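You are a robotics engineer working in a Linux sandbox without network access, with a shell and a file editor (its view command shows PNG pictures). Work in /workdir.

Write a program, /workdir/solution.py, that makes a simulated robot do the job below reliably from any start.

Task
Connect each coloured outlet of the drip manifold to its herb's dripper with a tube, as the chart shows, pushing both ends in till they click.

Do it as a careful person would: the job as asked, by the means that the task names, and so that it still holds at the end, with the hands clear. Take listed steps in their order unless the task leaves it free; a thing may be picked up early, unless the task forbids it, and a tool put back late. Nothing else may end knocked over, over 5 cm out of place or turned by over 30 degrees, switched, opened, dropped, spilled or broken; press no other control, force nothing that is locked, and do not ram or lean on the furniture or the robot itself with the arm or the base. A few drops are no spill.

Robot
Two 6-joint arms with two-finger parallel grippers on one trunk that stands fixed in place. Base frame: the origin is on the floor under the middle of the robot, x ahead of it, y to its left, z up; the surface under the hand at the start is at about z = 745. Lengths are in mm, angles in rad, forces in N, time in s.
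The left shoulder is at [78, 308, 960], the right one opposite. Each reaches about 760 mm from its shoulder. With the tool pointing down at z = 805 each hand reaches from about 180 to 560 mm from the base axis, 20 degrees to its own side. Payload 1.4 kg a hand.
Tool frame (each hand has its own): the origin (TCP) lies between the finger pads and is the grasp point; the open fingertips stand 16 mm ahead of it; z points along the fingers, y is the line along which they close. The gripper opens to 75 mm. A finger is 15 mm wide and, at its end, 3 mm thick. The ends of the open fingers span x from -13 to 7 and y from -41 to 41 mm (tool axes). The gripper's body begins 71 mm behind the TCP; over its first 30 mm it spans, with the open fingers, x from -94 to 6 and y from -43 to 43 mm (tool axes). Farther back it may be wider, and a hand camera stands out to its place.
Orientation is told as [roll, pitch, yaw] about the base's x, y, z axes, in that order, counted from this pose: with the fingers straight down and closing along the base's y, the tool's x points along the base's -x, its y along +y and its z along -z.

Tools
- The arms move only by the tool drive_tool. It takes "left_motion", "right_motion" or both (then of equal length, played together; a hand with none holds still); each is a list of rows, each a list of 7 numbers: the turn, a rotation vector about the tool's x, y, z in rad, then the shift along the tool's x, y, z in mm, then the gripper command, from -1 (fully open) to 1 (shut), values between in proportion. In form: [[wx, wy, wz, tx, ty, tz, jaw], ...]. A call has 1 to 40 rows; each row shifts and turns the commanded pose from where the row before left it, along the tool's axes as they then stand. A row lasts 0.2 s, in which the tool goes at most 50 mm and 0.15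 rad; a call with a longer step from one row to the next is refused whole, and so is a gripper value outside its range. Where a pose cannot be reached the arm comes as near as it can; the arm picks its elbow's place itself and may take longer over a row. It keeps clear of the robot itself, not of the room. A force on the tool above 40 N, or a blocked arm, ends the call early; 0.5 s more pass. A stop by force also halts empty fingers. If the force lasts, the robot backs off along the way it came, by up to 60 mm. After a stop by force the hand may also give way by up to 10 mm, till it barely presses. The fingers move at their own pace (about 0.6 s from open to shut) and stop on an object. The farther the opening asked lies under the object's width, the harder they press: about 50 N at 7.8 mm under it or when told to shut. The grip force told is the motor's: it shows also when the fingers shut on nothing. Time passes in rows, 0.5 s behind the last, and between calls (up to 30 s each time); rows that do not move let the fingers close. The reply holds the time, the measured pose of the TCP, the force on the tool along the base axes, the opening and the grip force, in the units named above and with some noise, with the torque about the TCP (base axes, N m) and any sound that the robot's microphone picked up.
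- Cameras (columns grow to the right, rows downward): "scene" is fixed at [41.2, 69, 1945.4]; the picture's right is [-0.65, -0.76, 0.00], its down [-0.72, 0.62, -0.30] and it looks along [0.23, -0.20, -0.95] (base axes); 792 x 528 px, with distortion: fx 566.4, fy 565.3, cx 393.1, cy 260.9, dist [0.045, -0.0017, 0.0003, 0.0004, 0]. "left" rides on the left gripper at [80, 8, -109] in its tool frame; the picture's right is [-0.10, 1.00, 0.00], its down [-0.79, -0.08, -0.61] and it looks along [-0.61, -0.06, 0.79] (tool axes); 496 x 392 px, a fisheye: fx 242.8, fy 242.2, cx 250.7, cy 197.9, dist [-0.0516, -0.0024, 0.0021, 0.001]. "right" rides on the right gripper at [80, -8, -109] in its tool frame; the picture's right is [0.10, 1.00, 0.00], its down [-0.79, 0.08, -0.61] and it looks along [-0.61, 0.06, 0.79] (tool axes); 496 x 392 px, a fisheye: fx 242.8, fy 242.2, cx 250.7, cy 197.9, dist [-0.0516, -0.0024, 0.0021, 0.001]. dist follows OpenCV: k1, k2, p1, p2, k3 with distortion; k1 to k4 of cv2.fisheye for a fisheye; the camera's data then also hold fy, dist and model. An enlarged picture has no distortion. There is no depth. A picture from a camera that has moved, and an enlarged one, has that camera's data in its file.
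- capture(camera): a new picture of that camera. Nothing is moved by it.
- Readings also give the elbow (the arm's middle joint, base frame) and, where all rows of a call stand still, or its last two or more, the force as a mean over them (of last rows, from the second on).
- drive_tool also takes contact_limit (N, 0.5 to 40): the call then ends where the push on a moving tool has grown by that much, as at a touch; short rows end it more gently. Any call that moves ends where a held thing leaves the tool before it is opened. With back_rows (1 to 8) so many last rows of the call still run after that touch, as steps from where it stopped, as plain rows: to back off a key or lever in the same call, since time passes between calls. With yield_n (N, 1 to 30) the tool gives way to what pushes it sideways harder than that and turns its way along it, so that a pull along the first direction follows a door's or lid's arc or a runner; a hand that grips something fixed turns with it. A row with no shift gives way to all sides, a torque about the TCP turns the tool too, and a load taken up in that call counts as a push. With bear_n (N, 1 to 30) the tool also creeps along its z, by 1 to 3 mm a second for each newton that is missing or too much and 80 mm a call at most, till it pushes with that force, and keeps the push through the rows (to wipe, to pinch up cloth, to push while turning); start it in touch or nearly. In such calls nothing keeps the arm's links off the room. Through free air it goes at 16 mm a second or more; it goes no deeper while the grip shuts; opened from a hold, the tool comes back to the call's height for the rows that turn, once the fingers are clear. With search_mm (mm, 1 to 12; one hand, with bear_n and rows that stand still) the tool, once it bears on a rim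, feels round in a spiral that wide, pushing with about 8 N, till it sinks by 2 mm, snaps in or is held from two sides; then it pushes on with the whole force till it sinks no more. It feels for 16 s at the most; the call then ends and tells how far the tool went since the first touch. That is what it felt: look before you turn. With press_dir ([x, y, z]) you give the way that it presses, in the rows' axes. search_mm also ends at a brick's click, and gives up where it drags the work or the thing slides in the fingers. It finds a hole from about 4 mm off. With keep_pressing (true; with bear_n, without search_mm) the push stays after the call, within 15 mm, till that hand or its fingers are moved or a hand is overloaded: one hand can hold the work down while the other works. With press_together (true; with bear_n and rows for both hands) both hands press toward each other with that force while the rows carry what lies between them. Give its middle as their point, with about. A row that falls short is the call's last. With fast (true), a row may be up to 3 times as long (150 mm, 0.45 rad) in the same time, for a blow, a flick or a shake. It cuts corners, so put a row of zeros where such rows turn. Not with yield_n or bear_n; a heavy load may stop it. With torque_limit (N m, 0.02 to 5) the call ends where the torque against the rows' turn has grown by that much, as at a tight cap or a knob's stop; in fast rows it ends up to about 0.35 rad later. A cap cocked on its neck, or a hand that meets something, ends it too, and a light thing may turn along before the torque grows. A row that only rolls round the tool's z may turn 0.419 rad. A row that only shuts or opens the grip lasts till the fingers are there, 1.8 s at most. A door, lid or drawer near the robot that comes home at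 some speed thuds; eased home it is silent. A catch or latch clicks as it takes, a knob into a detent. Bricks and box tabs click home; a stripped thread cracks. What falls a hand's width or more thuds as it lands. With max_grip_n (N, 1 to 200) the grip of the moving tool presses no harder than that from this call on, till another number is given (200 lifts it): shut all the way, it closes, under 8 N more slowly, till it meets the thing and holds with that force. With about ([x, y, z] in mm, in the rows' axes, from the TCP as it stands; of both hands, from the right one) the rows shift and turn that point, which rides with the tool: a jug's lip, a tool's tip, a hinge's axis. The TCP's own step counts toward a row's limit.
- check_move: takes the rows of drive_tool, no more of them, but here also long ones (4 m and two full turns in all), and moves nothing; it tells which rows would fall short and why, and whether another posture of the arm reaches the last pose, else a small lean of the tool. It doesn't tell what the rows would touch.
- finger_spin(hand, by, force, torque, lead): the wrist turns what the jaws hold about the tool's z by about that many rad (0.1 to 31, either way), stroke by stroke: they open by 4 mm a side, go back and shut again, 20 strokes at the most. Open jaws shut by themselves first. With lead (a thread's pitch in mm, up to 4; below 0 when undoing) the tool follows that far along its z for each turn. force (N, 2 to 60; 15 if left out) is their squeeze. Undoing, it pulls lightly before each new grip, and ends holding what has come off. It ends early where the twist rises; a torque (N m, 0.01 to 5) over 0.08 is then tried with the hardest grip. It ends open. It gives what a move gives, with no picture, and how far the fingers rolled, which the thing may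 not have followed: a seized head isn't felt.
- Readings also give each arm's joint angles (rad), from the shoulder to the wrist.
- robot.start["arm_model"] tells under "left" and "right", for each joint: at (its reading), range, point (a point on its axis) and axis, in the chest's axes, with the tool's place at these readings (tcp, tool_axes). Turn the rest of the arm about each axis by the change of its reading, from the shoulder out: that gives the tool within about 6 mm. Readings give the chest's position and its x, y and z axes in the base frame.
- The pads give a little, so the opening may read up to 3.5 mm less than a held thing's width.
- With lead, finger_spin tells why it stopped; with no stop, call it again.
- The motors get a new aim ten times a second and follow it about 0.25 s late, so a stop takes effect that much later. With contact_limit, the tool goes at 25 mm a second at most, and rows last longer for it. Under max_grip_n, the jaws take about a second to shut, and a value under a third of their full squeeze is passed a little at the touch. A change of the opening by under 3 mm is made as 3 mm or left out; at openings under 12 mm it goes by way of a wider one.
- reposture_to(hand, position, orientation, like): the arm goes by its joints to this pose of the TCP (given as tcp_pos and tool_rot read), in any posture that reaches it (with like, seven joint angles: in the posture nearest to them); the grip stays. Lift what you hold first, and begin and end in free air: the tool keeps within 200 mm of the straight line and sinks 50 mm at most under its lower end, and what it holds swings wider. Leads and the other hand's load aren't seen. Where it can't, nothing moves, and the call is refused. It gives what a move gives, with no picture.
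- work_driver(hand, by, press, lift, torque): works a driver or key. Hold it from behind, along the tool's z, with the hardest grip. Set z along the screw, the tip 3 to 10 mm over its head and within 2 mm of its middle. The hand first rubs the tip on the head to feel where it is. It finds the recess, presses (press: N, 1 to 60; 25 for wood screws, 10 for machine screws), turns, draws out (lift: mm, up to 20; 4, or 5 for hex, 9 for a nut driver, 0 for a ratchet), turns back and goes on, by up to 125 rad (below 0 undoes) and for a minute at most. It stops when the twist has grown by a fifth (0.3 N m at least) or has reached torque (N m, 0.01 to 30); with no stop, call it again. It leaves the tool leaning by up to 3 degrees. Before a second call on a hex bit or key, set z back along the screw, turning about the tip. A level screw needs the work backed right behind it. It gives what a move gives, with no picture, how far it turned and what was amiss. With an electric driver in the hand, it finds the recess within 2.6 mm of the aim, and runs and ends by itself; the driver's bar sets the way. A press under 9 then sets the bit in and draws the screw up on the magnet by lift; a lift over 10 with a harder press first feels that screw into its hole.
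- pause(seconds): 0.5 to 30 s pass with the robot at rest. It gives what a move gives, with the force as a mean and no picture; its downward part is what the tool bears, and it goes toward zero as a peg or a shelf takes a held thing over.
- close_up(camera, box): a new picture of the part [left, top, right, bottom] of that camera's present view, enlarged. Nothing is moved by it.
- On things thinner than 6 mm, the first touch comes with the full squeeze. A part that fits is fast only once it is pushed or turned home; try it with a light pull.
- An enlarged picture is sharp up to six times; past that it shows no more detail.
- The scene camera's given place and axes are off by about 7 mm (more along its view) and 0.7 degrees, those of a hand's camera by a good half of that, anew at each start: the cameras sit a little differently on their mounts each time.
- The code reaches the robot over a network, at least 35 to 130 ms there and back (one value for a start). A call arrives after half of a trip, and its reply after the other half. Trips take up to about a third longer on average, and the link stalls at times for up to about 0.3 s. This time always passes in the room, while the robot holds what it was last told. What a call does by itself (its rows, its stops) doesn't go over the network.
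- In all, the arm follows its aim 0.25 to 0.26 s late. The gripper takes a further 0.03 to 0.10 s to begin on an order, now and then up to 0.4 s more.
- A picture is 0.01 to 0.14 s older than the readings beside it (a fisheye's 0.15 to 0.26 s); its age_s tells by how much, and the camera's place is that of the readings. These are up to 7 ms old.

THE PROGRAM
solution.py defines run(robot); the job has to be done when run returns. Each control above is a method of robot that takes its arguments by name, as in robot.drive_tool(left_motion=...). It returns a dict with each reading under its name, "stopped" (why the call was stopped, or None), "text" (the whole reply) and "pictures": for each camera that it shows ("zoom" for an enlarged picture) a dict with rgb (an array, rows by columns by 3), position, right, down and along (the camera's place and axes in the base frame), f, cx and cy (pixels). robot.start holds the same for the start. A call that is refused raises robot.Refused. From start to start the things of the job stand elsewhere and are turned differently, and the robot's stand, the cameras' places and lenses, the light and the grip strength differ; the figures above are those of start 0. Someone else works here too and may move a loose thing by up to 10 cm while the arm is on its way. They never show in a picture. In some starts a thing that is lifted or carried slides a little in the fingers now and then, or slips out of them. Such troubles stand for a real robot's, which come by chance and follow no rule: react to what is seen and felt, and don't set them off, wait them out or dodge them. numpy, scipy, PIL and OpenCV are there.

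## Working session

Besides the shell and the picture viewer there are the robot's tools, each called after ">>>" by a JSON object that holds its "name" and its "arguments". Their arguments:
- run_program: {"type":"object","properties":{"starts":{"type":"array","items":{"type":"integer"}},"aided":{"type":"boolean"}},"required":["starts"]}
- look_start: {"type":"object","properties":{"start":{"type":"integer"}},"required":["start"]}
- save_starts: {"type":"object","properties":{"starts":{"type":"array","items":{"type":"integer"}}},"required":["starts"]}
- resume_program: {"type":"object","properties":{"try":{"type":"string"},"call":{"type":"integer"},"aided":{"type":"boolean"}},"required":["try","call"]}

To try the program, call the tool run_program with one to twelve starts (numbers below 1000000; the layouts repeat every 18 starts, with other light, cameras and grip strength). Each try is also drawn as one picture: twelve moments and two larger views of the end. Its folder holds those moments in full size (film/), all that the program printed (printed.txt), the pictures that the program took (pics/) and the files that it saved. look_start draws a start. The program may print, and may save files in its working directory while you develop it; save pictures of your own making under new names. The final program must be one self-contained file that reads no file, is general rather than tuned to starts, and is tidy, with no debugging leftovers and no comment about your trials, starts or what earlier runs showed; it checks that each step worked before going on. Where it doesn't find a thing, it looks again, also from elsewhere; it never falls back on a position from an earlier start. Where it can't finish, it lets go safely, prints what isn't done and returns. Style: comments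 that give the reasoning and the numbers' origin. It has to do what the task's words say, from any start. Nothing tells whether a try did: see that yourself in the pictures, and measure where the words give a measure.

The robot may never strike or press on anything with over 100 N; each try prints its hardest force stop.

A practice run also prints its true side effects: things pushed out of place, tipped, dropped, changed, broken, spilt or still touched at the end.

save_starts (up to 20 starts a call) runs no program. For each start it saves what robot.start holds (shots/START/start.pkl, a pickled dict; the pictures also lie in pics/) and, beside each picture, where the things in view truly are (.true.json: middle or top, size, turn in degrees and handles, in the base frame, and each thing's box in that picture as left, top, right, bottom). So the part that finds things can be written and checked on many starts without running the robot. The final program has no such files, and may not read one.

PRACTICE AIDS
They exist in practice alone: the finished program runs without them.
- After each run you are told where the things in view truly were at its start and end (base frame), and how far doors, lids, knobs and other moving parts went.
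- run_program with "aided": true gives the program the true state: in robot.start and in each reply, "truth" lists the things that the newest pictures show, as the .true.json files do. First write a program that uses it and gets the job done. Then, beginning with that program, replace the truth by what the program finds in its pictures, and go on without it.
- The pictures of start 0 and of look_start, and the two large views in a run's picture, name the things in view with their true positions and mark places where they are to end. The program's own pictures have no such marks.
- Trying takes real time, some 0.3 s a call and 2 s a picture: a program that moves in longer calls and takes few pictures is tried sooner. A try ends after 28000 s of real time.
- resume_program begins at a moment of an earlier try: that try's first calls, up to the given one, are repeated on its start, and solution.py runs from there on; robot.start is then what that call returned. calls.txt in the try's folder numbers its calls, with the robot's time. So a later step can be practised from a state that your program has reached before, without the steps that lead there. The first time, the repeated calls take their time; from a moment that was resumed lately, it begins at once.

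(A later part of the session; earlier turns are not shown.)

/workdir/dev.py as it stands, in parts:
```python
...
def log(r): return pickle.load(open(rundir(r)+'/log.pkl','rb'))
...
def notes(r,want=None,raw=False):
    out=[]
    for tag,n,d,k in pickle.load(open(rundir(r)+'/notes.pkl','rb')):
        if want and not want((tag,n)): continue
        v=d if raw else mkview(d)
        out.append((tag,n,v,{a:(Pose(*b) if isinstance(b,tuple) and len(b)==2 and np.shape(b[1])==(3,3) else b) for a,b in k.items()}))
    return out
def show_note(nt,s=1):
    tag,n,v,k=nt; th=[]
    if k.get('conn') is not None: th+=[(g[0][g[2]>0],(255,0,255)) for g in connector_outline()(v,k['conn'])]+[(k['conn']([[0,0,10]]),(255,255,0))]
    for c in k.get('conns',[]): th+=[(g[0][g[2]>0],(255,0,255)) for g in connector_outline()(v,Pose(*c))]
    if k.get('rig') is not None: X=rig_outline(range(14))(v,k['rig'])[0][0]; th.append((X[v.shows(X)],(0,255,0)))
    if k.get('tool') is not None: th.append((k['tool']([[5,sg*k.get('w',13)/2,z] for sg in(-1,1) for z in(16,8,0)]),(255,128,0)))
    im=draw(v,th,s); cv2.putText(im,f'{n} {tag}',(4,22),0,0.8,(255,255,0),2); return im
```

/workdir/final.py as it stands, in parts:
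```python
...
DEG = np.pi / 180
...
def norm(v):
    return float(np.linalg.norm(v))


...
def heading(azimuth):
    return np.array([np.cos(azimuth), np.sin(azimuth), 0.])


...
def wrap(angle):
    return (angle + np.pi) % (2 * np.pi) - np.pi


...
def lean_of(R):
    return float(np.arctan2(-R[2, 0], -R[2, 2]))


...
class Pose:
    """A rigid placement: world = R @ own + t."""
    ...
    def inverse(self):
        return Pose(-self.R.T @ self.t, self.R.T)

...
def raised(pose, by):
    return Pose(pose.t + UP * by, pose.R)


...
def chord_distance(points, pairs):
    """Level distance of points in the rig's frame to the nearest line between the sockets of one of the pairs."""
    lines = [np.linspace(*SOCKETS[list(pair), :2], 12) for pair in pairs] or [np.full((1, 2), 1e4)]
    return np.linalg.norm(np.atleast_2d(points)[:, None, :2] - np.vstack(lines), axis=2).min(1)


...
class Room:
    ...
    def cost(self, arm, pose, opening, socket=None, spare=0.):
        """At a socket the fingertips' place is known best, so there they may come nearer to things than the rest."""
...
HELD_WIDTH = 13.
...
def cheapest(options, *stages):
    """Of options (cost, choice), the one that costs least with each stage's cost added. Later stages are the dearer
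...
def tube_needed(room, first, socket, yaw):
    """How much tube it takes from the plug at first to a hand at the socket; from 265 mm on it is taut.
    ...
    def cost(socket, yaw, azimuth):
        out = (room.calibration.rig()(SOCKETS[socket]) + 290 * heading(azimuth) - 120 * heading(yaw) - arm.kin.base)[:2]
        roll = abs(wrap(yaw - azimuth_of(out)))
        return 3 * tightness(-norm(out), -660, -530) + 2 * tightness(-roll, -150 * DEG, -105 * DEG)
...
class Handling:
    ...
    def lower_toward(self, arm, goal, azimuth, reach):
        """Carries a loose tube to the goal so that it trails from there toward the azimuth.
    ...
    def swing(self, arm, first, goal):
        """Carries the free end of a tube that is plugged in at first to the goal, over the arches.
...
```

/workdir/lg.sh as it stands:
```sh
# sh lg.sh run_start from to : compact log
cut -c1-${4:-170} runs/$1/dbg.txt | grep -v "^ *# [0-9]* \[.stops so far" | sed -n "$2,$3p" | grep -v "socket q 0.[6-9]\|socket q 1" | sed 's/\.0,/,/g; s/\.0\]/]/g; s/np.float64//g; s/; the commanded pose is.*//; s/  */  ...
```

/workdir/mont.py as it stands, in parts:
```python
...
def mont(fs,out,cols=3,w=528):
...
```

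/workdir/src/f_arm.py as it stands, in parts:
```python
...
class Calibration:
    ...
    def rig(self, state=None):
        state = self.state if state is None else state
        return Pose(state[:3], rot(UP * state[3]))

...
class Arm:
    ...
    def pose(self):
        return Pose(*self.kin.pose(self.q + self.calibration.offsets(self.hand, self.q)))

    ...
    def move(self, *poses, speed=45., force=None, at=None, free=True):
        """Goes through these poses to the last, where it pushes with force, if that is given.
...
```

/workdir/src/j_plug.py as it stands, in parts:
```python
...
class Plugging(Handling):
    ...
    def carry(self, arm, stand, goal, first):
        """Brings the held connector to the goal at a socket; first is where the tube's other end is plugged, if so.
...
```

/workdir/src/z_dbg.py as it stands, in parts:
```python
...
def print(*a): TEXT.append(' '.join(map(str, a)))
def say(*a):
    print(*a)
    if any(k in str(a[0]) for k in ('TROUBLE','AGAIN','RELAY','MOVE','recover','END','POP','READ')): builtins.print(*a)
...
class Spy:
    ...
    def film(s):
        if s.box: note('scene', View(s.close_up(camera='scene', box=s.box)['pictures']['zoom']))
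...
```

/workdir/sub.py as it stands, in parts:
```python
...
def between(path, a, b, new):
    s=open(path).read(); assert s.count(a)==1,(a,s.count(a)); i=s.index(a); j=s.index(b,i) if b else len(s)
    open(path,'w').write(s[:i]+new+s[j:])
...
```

View /workdir/v/a.png

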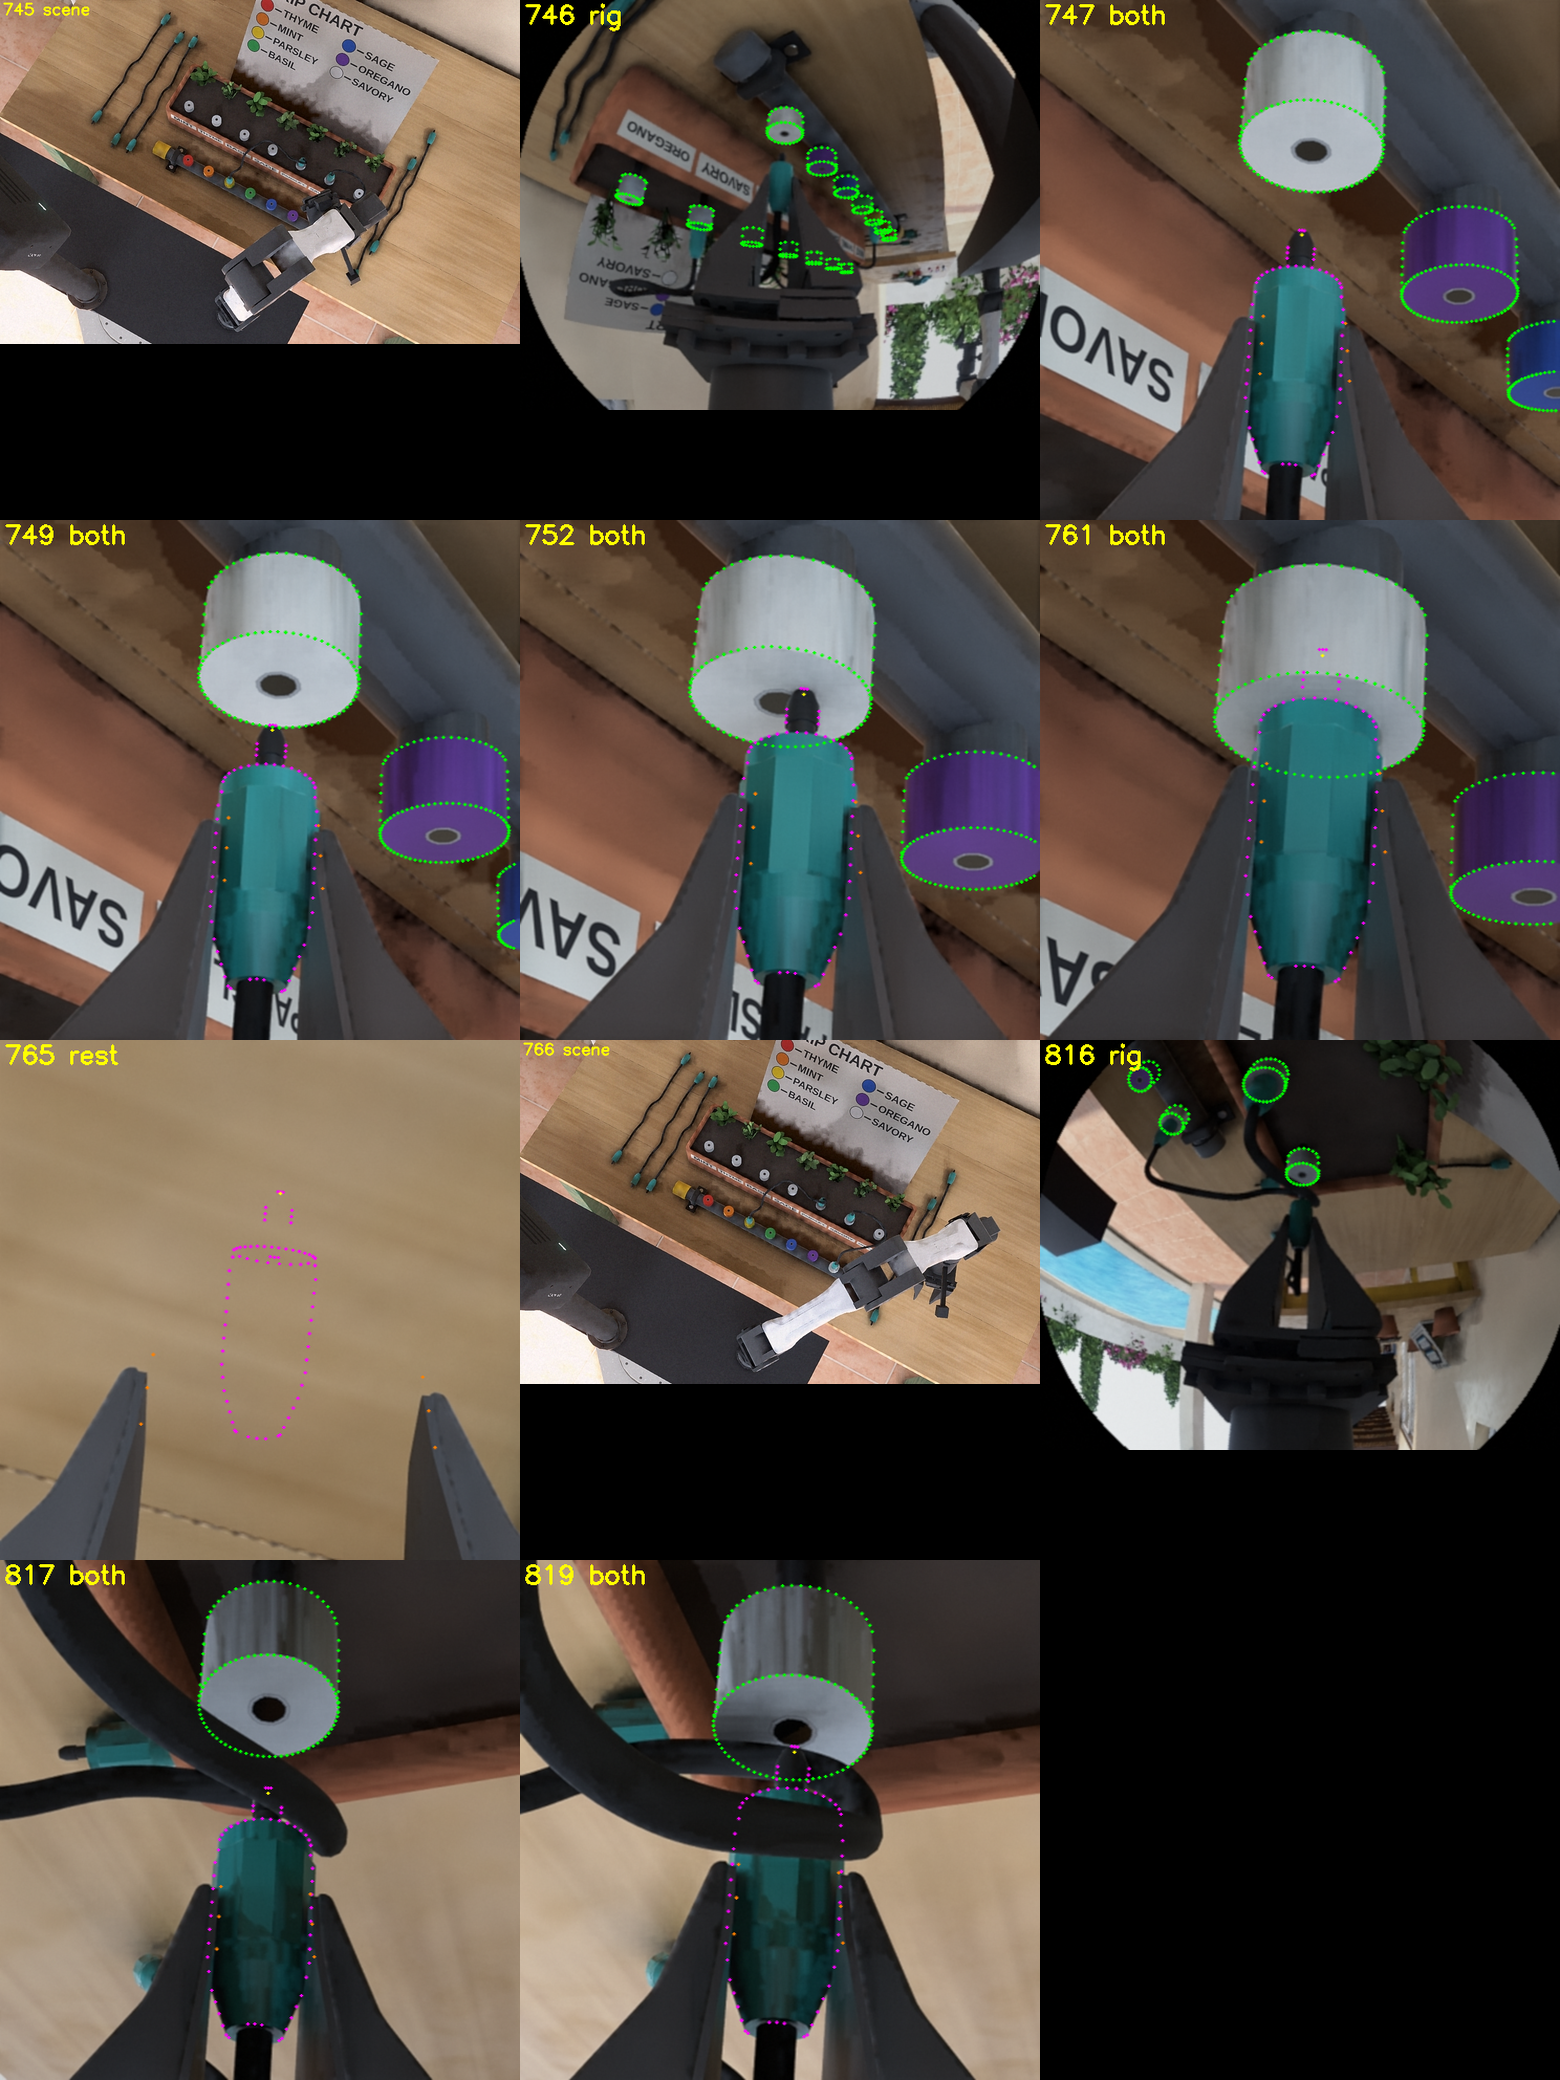

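```bash
cd /workdir && cp -r src old/src_048 && cat > /tmp/e1.py <<'EOF'
from sub import *
between(J, "    def carry(self, arm, stand, goal, first):", "    # ------------------------------------------------------------ setting the connector upright", '''    def carry(self, arm, stand, goal, first):
        """Brings the held connector to the goal at a socket; first is where the tube's other end is plugged, if so.

        An arch may have toppled over the socket. From above, the connector would dip into its loop and pinch it, so
        it comes in low from the far side and sweeps the arch back.
        """
        was, self.stand, self.attempt = self.stand, stand, goal
        say(f'  carry {stand.socket} yaw {wrap(stand.yaw) / DEG:.0f} az {wrap(stand.azimuth) / DEG:.0f} lean {lean_of(goal.R) / DEG:.0f} n={self.robot.n}', '' if first is None else f'need {tube_needed(self.room, first, *stand[:2]):.0f}')  #dbg
        spare = 50 if first is None else np.clip(255 - tube_needed(self.room, first, stand.socket, stand.yaw), 0, 50)
        sides = [goal] + [Pose(goal.t + spare * heading(a), goal.R) for a in np.arange(0, 360, 45) * DEG]
        clear = chord_distance(self.rig.inverse()([pose.t for pose in sides]), self.room.arches)
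        costs = np.maximum(115 - clear, 0) / 25 + [norm(pose.t - goal.t) / 150 for pose in sides]
        side = cheapest(zip(costs, sides), lambda pose: self.room.cost(arm, pose, HELD_WIDTH))[1] or goal
        is_there = was and was.socket == stand.socket
        print('  side', side.t - goal.t, clear)  #dbg
        if is_there and abs(wrap(was.yaw - stand.yaw)) < 25 * DEG and abs(wrap(was.azimuth - stand.azimuth)) < 8 * DEG:
            arm.move(raised(side, max(0., arm.pose.t[2] - side.t[2])), side, speed=15)
        elif first is None:
            self.lower_toward(arm, side, stand.azimuth, 300 - (side.t - goal.t) @ heading(stand.azimuth))
        else:
            self.swing(arm, first, side)
        if side is not goal:
            arm.move(raised(side, -6), raised(goal, -6), goal, speed=12)
        self.robot.film()  #dbg

''')
EOF
python /tmp/e1.py; cat sub.py; sed -n 1,200p src/j_plug.py | grep -n "def \|# ---"; ls *.py | tr '\n' ' '; sh lg.sh 048_start111 84 135 190
```

```text
def sub(path, a, b, n=1):
    s=open(path).read()
    assert s.count(a)>=1, (path, a)
    if n==1: assert s.count(a)==1, (path, a, s.count(a))
    open(path,'w').write(s.replace(a,b))
def between(path, a, b, new):
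    s=open(path).read(); assert s.count(a)==1,(a,s.count(a)); i=s.index(a); j=s.index(b,i) if b else len(s)
    open(path,'w').write(s[:i]+new+s[j:])
A,G,H,I,J,K,F,Z=['src/'+x+'.py' for x in ('a_geom','g_room','h_plan','i_steps','j_plug','k_job','f_arm','z_dbg')]
3:# ---------------------------------------------------------------- plugging
14:    def __init__(self, robot):
19:    def see_both(self, arm, socket, top, guesses=None):
34:    def find_top(self, arm, socket):
41:    def carry(self, arm, stand, goal, first):
66:    # ------------------------------------------------------------ setting the connector upright
68:    def pivot(self, arm, top, lean, wanted, depth):
79:        def at_tilt(tilt):      # while the connector leans, its face leaves room for the tip to lie deeper
108:    def straighten(self, arm, stations, first, wanted, suits):
131:    # ------------------------------------------------------------ pushing it home
133:    def touch(self, arm, point):
140:    def top_at_level(self, arm, top, level):
154:    def enter(self, arm, top, clicks):
186:    def check_hold(self):
191:    def press(self, arm, force, rock=0.):
199:    def push_home(self, arm, clicks):
b1.py b2.py clean.py dev.py ed1.py ed2.py exp.py exp_body.py exp_full.py exp_job.py exp_lay.py final.py lint.py mont.py res.py sn.py sn2.py solution.py sub.py t1.py t10.py t11.py t12.py t13.py t14.py t15.py t16.py t17.py t18.py t19.py t2.py t20.py t21.py t22.py t23.py t24.py t25.py t26.py t3.py t30.py t31.py t32.py t33.py t34.py t35.py t36.py t37.py t38.py t39.py t4.py t40.py t41.py t42.py t43.py t44.py t45.py t46.py t5.py t50.py t51.py t6.py t60.py t61.py t62.py t63.py t64.py t7.py t70.py t71.py t72.py t73.py t74.py t75.py t8.py t9.py x1.py  pivot push 1.4 short -5.3 tilt -15/-4 off [-0. 1.6 2.6] give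 4.3 (0, 11.6)
 AGAIN the connector is not in the hand 176
Setback with the tube from outlet 3 to dripper 5 (counted from the left): the connector is not in the hand
TROUBLE the connector is not in the hand 177
 put down at [ -58.7 -232.7 7.8] 45 180
 candidates [(10.9, 262, -379, 6), (11.4, 13, -380, 6), (5.4, 275, -297, 6), (8.2, -62, -300, 6), (8.5, 344, -310, 6), (2.5, 10, -183, 38)]
 candidates [(10.9, 262, -379, 6), (11.4, 13, -380, 6), (5.4, 275, -297, 6), (8.2, -62, -300, 6), (8.5, 344, -310, 6), (2.5, 10, -183, 38), (10.8, 263, -378, 6), (8.6, 345, -307, 6), (2.5, 
 E2 right 199 landed 270 err 12 tilt 34 askew -8 cost 0.5
 grasp slant 68 twist -0 roll 0 lean 34 open 34 back 16
 rest q 1.13 tilt 91 az 179 [ -52.1 -299.1 5.4] None
Setback with the tube from outlet 3 to dripper 5 (counted from the left): this connector belongs to another tube
TROUBLE this connector belongs to another tube 201
 candidates [(11, 263, -379, 6), (5.5, 277, -297, 6), (8.4, -61, -300, 6), (11.2, 14, -381, 6), (8.8, 345, -308, 6), (2.5, 19, -170, 6)]
 candidates [(11, 263, -379, 6), (5.5, 277, -297, 6), (8.3, -61, -300, 6), (11.2, 14, -380, 6), (8.8, 345, -308, 6), (2.5, 19, -170, 6), (8.7, 344, -309, 6), (5.4, 276, -299, 6), (2.5, 12
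 candidates [(11, 263, -379, 6), (5.5, 277, -297, 6), (8.3, -61, -300, 6), (11.2, 14, -380, 6), (8.8, 345, -308, 6), (2.5, 19, -170, 6), (8.7, 344, -309, 6), (5.4, 276, -299, 6), (2.5, 12
 candidates [(11, 263, -379, 6), (5.5, 277, -297, 6), (8.3, -61, -299, 6), (11.2, 14, -380, 6), (8.7, 344, -308, 6), (2.5, 19, -170, 6), (8.7, 344, -309, 6), (5.4, 276, -299, 6), (2.5, 12
 E2 left 232 landed 162 err 1 tilt 29 askew 128 cost inf
RELAY right 232
 held slant 33.1 lat 0.2 face [ 8.4 0.7 24.2] over 18.7 q 0.64 tilt 3.8 w 12.6 None
 # 242 ['heard=pop']
 held slant 35.9 lat -0.3 face [ 7.9 0.5 25.2] over 19.1 q 0.81 tilt 6.8 w 12.6 None
 carry 13 yaw -100 az -115 lean 36 n=244 
 lower out 300 height 312 far [ 1.9 -380.4 241. ] launch 0.78 -104
 held slant 34.6 lat -0.4 face [ 7.9 -0.1 24.8] over 18.9 q 0.75 tilt 0.8 w 12.6 None
 held slant 34.0 lat -0.1 face [ 8.1 0.4 24.1] over 18.4 q 0.86 tilt 0.7 w 12.6 None
 entry drop 0.0 None
 held slant 33.7 lat -0.1 face [ 8.2 0.5 24.3] over 18.6 q 0.83 tilt 0.6 w 12.6 None
 touch: top-tip [ 2.3 -8.2 -0. ] moved [-0.3 -1.4 -2.5] None
 entry drop 1.6 None
 held slant 33.5 lat -0.2 face [ 7.9 0.1 24.4] over 18.6 q 0.88 tilt 0.3 w 12.6 None
 touch: top-tip [ 0.7 -0.4 1.6] moved [0.2 0.5 0.1] None
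 entry drop 3.1 None
 press 15.0 0 [-0.9 -1.6 13.6] [ 439.8 -414.5 835.1] None
 # 265 ['heard=snap']
 press 22.0 0 [-1.9 -1. 17.6] [ 439.3 -414.1 830.3] None
 press 22.0 0 [-0.6 -1.5 22. ] [ 439.7 -414.1 830.2] None
 held slant 33.9 lat -0.3 face [ 8.2 -0.1 23.5] over 18.1 q 0.74 tilt 0.6 w 12.6 None
 plugged 13 n=268 t=426.8
 candidates [(8.4, -65, -472, 6), (5.1, -62, -299, 6), (3.3, 264, -382, 6), (2.2, 347, -311, 6), (6, 13, -381, 6), (2.5, 58, -269, 6)]
 candidates [(8.4, -65, -472, 6), (5.1, -62, -299, 6), (3.3, 264, -382, 6), (2.2, 347, -311, 6), (6, 13, -381, 6), (2.5, 58, -269, 6), (3.3, 265, -380, 6), (5.1, -62, -299, 6), (2.1, 278,
 candidates [(8.4, -65, -472, 6), (5.1, -62, -299, 6), (3.3, 264, -382, 6), (2.2, 347, -311, 6), (6, 13, -381, 6), (2.5, 58, -269, 6), (3.3, 265, -380, 6), (5.1, -62, -299, 6), (2.1, 278,
 E2 right 293 landed 237 err 86 tilt 45 askew 55 cost 5.6
 grasp slant 28 twist 0 roll 29 lean -8 open 34 back 16
 rest q 1.20 tilt 90 az 13 [ 337.7 -312.3 3.2] None
 grasp slant 48 twist 40 roll 29 lean -8 open 34 back 16
 rest q 1.06 tilt 90 az 13 [ 338.2 -312.1 3.5] None
 rest q 0.84 tilt 101 az 19 [ 341.6 -315.2 -0.5] None
```

```bash
cd /workdir && grep -n "1660\|166[0-9]\|167[0-9]" runs/048_start111/dbg.txt | head; wc -l runs/048_start111/dbg.txt; sh lg.sh 048_start111 895 960 230
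```

```text
934:     # 1671 ["left hand out of reach, approached as far as the arm can=row 3 (row 3: the arm would meet the robot's body; short by 4.0 mm and 0.0 rad)", 'heard=snap']
935:     # 1672 ["left hand out of reach, approached as far as the arm can=row 1 (row 1: the arm would meet the robot's body; short by 8.0 mm and 0.017 rad)"]
938:  plugged 1 n=1674 t=2514.1
939:     # 1675 ['stopped=stopped in row 1 (left hand): the force on the tool passed its limit at 40 N (the readings are from after the stop); the commanded pose is now the measured one']
940:  AGAIN stopped in row 1 (left hand): the force on the tool passed its limit at 40 N (the readings are from after the stop); the commanded pose is now the measured one 1675
942:TROUBLE stopped in row 1 (left hand): the force on the tool passed its limit at 40 N (the readings are from after the stop); the commanded pose is now the measured one 1676
953:  inspect 6 0.9166666666666666
963 runs/048_start111/dbg.txt
 # 1613 ['heard=snap']
 press 22.0 0 [-1.4 0. 19.6] [433.2 26.6 833.2] None
 press 22.0 0 [-0.7 0. 21. ] [433.2 25.8 832.1] None
 held slant 29.7 lat 0.3 face [ 7.3 -1.4 28.1] over 21.6 q 0.69 tilt 1.7 w 12.6 None
 plugged 7 n=1616 t=2433.5
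 candidates [(0, 71, 456, 8)]
 E2 left 1622 landed 237 err -11 tilt 46 askew -2 cost 2.2
 grasp slant 68 twist 0 roll 0 lean 22 open 34 back 16
 rest q 0.99 tilt 48 az 97 [ 74.2 447.9 12. ] None
 grasp slant 68 twist 0 roll 0 lean 20 open 34 back 16
 rest q 0.95 tilt 48 az 98 [ 73.9 446.1 12.7] None
 rest q 1.00 tilt 48 az 98 [ 74.3 447.2 12.7] None
 miss 0.3 [ 0.3 -0.9 -0. ] [0.3 0.3 0.6]
 held slant 68.0 lat -0.7 face [14.2 -0.5 14.5] over 16.6 q 0.79 tilt 47.7 w 12.5 None
 carry 1 yaw 37 az 47 lean 29 n=1632 need 125
 held slant 67.6 lat -0.2 face [15.9 -0.5 13.7] over 17.8 q 0.66 tilt 38.9 w 12.5 None
 pivot push 3.0 short 1.8 tilt 29/-4 off [-0. -0.6 -2.6] give 5.9 (12.6, 0.1)
 pivot push 3.3 short 2.7 tilt 21/-4 off [ 0. -1.6 1.1] give 5.9 (12.2, 0.1)
 pivot push 3.8 short 5.8 tilt 19/-4 off [ 0. -0.6 0.7] give 5.9 (12.7, 0.1)
 pivot push 4.8 short 4.0 tilt 13/-4 off [ 0. -0.8 0.7] give 5.9 (13, 0.1)
 pivot push 5.4 short 4.3 tilt 8/-4 off [ 0. -0.6 -0. ] give 5.9 (12.7, 0.1)
 pivot push 6.2 short 2.8 tilt 2/-4 off [-0. -1.4 1. ] give 5.9 (13, 0.0)
 pivot push 6.6 short 2.0 tilt 0/-4 off [ 0. -1.4 0.7] give 5.9 (13, 0.1)
 pivot push 7.0 short 0.9 tilt -2/-4 off [ 0. -1.4 0.9] give 5.9 (12.7, 0.1)
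 held slant 41.9 lat -0.0 face [10.3 -0.3 21.6] over 17.7 q 0.91 tilt 12.2 w 12.7 None
 carry 1 yaw 37 az 47 lean 42 n=1653 need 125
 held slant 42.3 lat -0.2 face [10.3 -1.3 20.1] over 16.6 q 0.86 tilt 0.6 w 12.7 None
 held slant 42.7 lat -0.0 face [10.7 -0.4 21. ] over 17.5 q 0.82 tilt 0.5 w 12.7 None
 entry drop 0.0 None
 held slant 43.0 lat 0.1 face [10.6 -0.5 20.5] over 17.0 q 0.96 tilt 0.6 w 12.7 None
 touch: top-tip [ 2.3 -4.4 -0. ] moved [ 1.3 0.8 -1.9] None
 entry drop 3.1 None
 press 15.0 0 [-0.9 0.8 13.3] [329.5 -82.7 787.6] None
 # 1671 ["OOR=row 3 (row 3: the arm would meet the robot's body; short by 4.0 mm and 0.0 rad)", 'heard=snap']
 # 1672 ["OOR=row 1 (row 1: the arm would meet the robot's body; short by 8.0 mm and 0.017 rad)"]
 held slant 44.9 lat 0.3 face [10.4 -0.5 21. ] over 17.3 q 0.75 tilt 2.1 w 12.7 None
 plugged 1 n=1674 t=2514.1
 # 1675 ['stopped=stopped in row 1 (left hand): the force on the tool passed its limit at 40 N (the readings are from after the stop)
 AGAIN stopped in row 1 (left hand): the force on the tool passed its limit at 40 N (the readings are from after the stop)
Setback with the tube from outlet 2 to dripper 1 (counted from the left): stopped in row 1 (left hand): the force on the tool passed its limit at 40 N (the readings are from after the stop)
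TROUBLE stopped in row 1 (left hand): the force on the tool passed its limit at 40 N (the readings are from after the stop)
 inspect 0 1.0
 inspect 1 1.0
 inspect 2 1.0
 inspect 3 1.0
 inspect 7 1.0
 inspect 8 1.0
 inspect 9 1.0
 inspect 10 1.0
 inspect 4 0.75
 inspect 5 1.0
 inspect 6 0.9166666666666666
 inspect 11 0.8333333333333334
 inspect 12 1.0
 inspect 13 1.0
Done: the tube from outlet 1 to dripper 2 (counted from the left)
Done: the tube from outlet 2 to dripper 1 (counted from the left)
Done: the tube from outlet 3 to dripper 5 (counted from the left)
Done: the tube from outlet 4 to dripper 3 (counted from the left)
```

```bash
cd /workdir && cat > /tmp/q1.py <<'EOF'
exec(open('/workdir/dev.py').read())
L=log('048:111')
for n in range(1668,1678):
    name,k,r=L[n]
    print(n,name,{a:(np.round(np.sum(np.array(b)[:,3:6],0),1).tolist(),len(b),np.round(np.sum(np.array(b)[:,:3],0),3).tolist(),round(b[-1][6],2)) if 'motion' in a else b for a,b in k.items()}, r.get('left_tcp_pos'), r.get('left_tool_rot'), r.get('left_wrist_force'), r.get('left_gripper_width'))
    if 'short' in r.get('text','') : print('    ', [l for l in r['text'].split('\n') if 'short' in l or 'command' in l])
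EOF
python /tmp/q1.py; sh lg.sh 048_start111 50 86 190
```

```text
1668 drive_tool {'left_motion': ([-2.3, -0.8, 0.1], 2, [-0.002, -0.005, -0.001], 1.0)} [321.2, -93.1, 830.9] [-0.065, -0.709, 0.738] [-1.3, 1.7, 0.1] 12.7
1669 drive_tool {'left_motion': ([23.2, 10.3, 17.3], 11, [-0.041, 0.04, 0.025], 1.0)} [322.0, -93.4, 824.5] [-0.066, -0.707, 0.738] [2.0, -2.1, 5.2] 12.7
1670 drive_tool {'left_motion': ([24.6, 14.5, 20.7], 5, [-0.068, 0.051, 0.036], 1.0)} [321.3, -93.2, 819.7] [-0.063, -0.703, 0.736] [-0.9, 0.8, 13.3] 12.7
1671 drive_tool {'left_motion': ([22.0, 12.7, 21.4], 5, [-0.052, 0.035, 0.025], 1.0)} [320.2, -94.1, 814.4] [-0.059, -0.702, 0.735] [0.3, -1.0, 16.6] 12.7
     ["left hand out of reach, approached as far as the arm can: row 3 (row 3: the arm would meet the robot's body; short by 4.0 mm and 0.0 rad)"]
1672 drive_tool {'left_motion': ([58.1, 34.8, 50.4], 11, [-0.149, 0.113, 0.075], 1.0)} [320.2, -94.0, 814.4] [-0.058, -0.701, 0.733] [0.2, 0.5, 16.6] 12.7
     ["left hand out of reach, approached as far as the arm can: row 1 (row 1: the arm would meet the robot's body; short by 8.0 mm and 0.017 rad)"]
1673 drive_tool {'left_motion': ([-6.4, -2.1, -0.7], 2, [0.004, -0.008, -0.007], 1.0)} [321.1, -93.2, 814.8] [-0.058, -0.704, 0.737] [-0.1, -1.9, 16.7] 12.7
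1674 close_up {'camera': 'left', 'box': [202, 127, 293, 218]} None None None None
1675 drive_tool {'left_motion': ([0.0, 0.0, 0.0], 1, [0.0, 0.0, 0.0], 0.31)} [320.1, -91.7, 814.9] [-0.053, -0.707, 0.73] [0.1, -1.9, 1.0] 25.7
1676 close_up {'camera': 'scene', 'box': [249, 48, 598, 397]} None None None None
1677 close_up {'camera': 'scene', 'box': [249, 48, 598, 397]} None None None None
 carry 4 yaw -57 az -57 lean 29 n=112 need 166
 held slant 67.3 lat 0.0 face [14.4 0.4 16.2] over 17.4 q 0.75 tilt 38.5 w 12.6 None
 pivot push 3.0 short 1.3 tilt 27/-4 off [ 0. -1.2 -1.7] give 4.2 (0, 12.0)
 pivot push 3.3 short 1.6 tilt 17/-4 off [ 0. -1.3 -1.2] give 4.1 (0.1, 12.6)
 pivot push 3.7 short 0.6 tilt 4/-4 off [-0. -0.7 -0.3] give 4.1 (0, 12.2)
 pivot push 3.8 short -0.3 tilt -5/-4 off [ 0. -1.1 0.5] give 4.1 (0, 12.2)
 held slant 27.9 lat -0.0 face [ 5.2 0.3 26.4] over 19.2 q 0.89 tilt 1.7 w 12.6 None
 carry 11 yaw -89 az -89 lean 28 n=128 need 110
 held slant 29.0 lat -0.4 face [ 6.1 0.4 25. ] over 18.3 q 0.85 tilt 1.3 w 12.6 None
 held slant 29.4 lat -0.3 face [ 5.9 -0.1 25.2] over 18.4 q 0.75 tilt 0.8 w 12.6 None
 entry drop 0.0 None
 held slant 28.4 lat 0.1 face [ 6. 0.3 24.8] over 18.1 q 0.89 tilt 0.9 w 12.6 None
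 touch: top-tip [ 1.8 -6.7 -0. ] moved [ 0. -1.3 -1. ] None
 entry drop 3.5 None
 press 15.0 0 [ 0.2 -0.2 13.1] [ 437.2 -267.2 836.6] None
 # 146 ['heard=snap']
 press 22.0 0 [-0.4 -0.8 18.4] [ 436.5 -266.1 831.3] None
 press 22.0 0 [ 0.5 0.3 21.7] [ 436.3 -265.6 830.8] None
 held slant 28.9 lat -0.0 face [ 5.8 0.3 25.2] over 18.3 q 0.76 tilt 0.4 w 12.6 None
 plugged 11 n=149 t=248.0
SHIFT right 13 cost 0.1 yaw 81 az 91 slant 29 151
 held slant 32.1 lat -0.2 face [ 6. -1.5 25.8] over 18.8 q 0.53 tilt 3.1 w 13.0 None
 # 161 ['heard=pop']
 held slant 57.1 lat -1.0 face [11.6 -1.1 22.8] over 18.7 q 0.69 tilt 28.1 w 13.0 None
 carry 2 yaw -50 az -50 lean 29 n=163 need 140
 held slant 55.8 lat -0.3 face [11.6 0.2 23.3] over 19.0 q 0.70 tilt 26.9 w 13.0 None
 pivot push 3.0 short -6.9 tilt -1/-4 off [-0. -0.7 -4.9] give 4.3 (0.1, 8.3)
 pivot push 1.4 short -5.3 tilt -15/-4 off [-0. 1.6 2.6] give 4.3 (0, 11.6)
 AGAIN the connector is not in the hand 176
Setback with the tube from outlet 3 to dripper 5 (counted from the left): the connector is not in the hand
```

```bash
cd /workdir && sh lg.sh 048_start111 136 216 150 | grep -v "rest q\|held slant\|entry\|touch\|press\|grasp slant\|miss" ; cat > /tmp/q2.py <<'EOF'
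exec(open('/workdir/dev.py').read())
N=notes('048:111',lambda x:x[0]=='scene' and 170<x[1]<520)
print([n[1] for n in N])
mont([show_note(n) for n in N][:12],'/workdir/v/a.png',3,640)
EOF
python /tmp/q2.py
```

```text
 REGRASP 0.0 312
 REGRASP 0.0 325
Setback with the tube from outlet 3 to dripper 5 (counted from the left): a pose is out of reach
TROUBLE a pose is out of reach 327
 candidates []
 candidates [(3.1, 363, -314, 6), (2.1, 277, -300, 6), (3.3, 263, -382, 6), (3.3, 28, -375, 6)]
 candidates [(3.1, 363, -314, 6), (2.1, 277, -300, 6), (3.3, 263, -382, 6), (3.3, 28, -375, 6)]
 candidates [(3.1, 363, -314, 6), (2.1, 277, -300, 6), (3.3, 263, -382, 6), (3.3, 28, -375, 6), (3.4, 31, -374, 6), (5.1, -62, -298, 6), (8.4, -65, -
 candidates [(3.1, 363, -314, 6), (2.1, 277, -300, 6), (3.3, 263, -382, 6), (3.3, 29, -376, 6), (3.4, 31, -374, 6), (5.1, -62, -298, 6), (8.4, -65, -
 E2 left 354 landed 268 err 3 tilt 71 askew 1 cost inf
RELAY right 354
 # 364 ['heard=pop']
 carry 13 yaw -110 az -120 lean 24 n=366 
 lower out 300 height 303 far [ -5.6 -385.6 232.6] launch 0.79 -114
 # 387 ['heard=snap']
 plugged 13 n=390 t=592.9
 candidates [(8.4, -65, -472, 6), (3.3, 265, -381, 6), (3.4, 31, -374, 6), (5.2, -61, -299, 6)]
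 candidates [(8.4, -65, -472, 6), (3.3, 265, -381, 6), (3.4, 31, -374, 6), (5.2, -61, -299, 6), (3.3, 265, -380, 6), (5.1, -61, -299, 6), (2.1, 278, 
 candidates [(8.4, -65, -472, 6), (3.3, 265, -381, 6), (3.4, 31, -374, 6), (5.2, -61, -299, 6), (3.3, 265, -380, 6), (5.1, -61, -299, 6), (2.1, 278, 
 candidates [(8.4, -65, -472, 6), (3.3, 264, -381, 6), (3.4, 31, -374, 6), (5.2, -61, -299, 6), (3.3, 265, -380, 6), (5.1, -61, -299, 6), (2.1, 278, 
 E2 left 422 landed 103 err -92 tilt 53 askew -56 cost inf
RELAY right 422
 # 430 ['heard=pop']
 carry 12 yaw -110 az -120 lean 10 n=432 
 lower out 300 height 300 far [ -13.2 -312.4 229.4] launch 0.82 -109
 # 450 ['heard=snap']
 plugged 12 n=453 t=686.6
 candidates [(6.7, 264, -381, 6), (2.8, 278, -300, 6), (5.8, -62, -299, 6), (3.6, 31, -374, 6), (6.4, 364, -314, 6), (2.5, 71, -206, 3)]
 candidates [(6.7, 264, -381, 6), (2.8, 278, -300, 6), (5.8, -62, -299, 6), (3.6, 31, -374, 6), (6.4, 364, -314, 6), (2.5, 71, -206, 3), (2.8, 279, -
 candidates [(6.7, 264, -381, 6), (2.8, 278, -300, 6), (5.8, -62, -299, 6), (3.6, 31, -374, 6), (6.4, 364, -314, 6), (2.5, 71, -206, 3), (2.8, 279, -
 candidates [(6.7, 264, -381, 6), (2.8, 278, -300, 6), (5.8, -62, -299, 6), (3.6, 31, -374, 6), (6.4, 364, -314, 6), (2.5, 71, -206, 3), (2.8, 279, -
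 candidates [(6.7, 264, -381, 6), (2.8, 278, -300, 6), (5.8, -62, -299, 6), (3.6, 31, -374, 6), (6.4, 364, -314, 6), (2.5, 71, -206, 3), (2.8, 279, -
 candidates [(6.7, 264, -381, 6), (2.8, 278, -300, 6), (5.8, -62, -299, 6), (3.6, 31, -374, 6), (6.4, 364, -314, 6), (2.5, 71, -206, 3), (2.8, 279, -
 candidates [(6.8, 264, -382, 6), (2.8, 277, -300, 6), (5.8, -62, -299, 6), (3.6, 31, -375, 6), (6.4, 364, -315, 6), (2.5, 70, -206, 3), (2.8, 278, -
[177, 178, 202, 249, 328, 371, 437]
```

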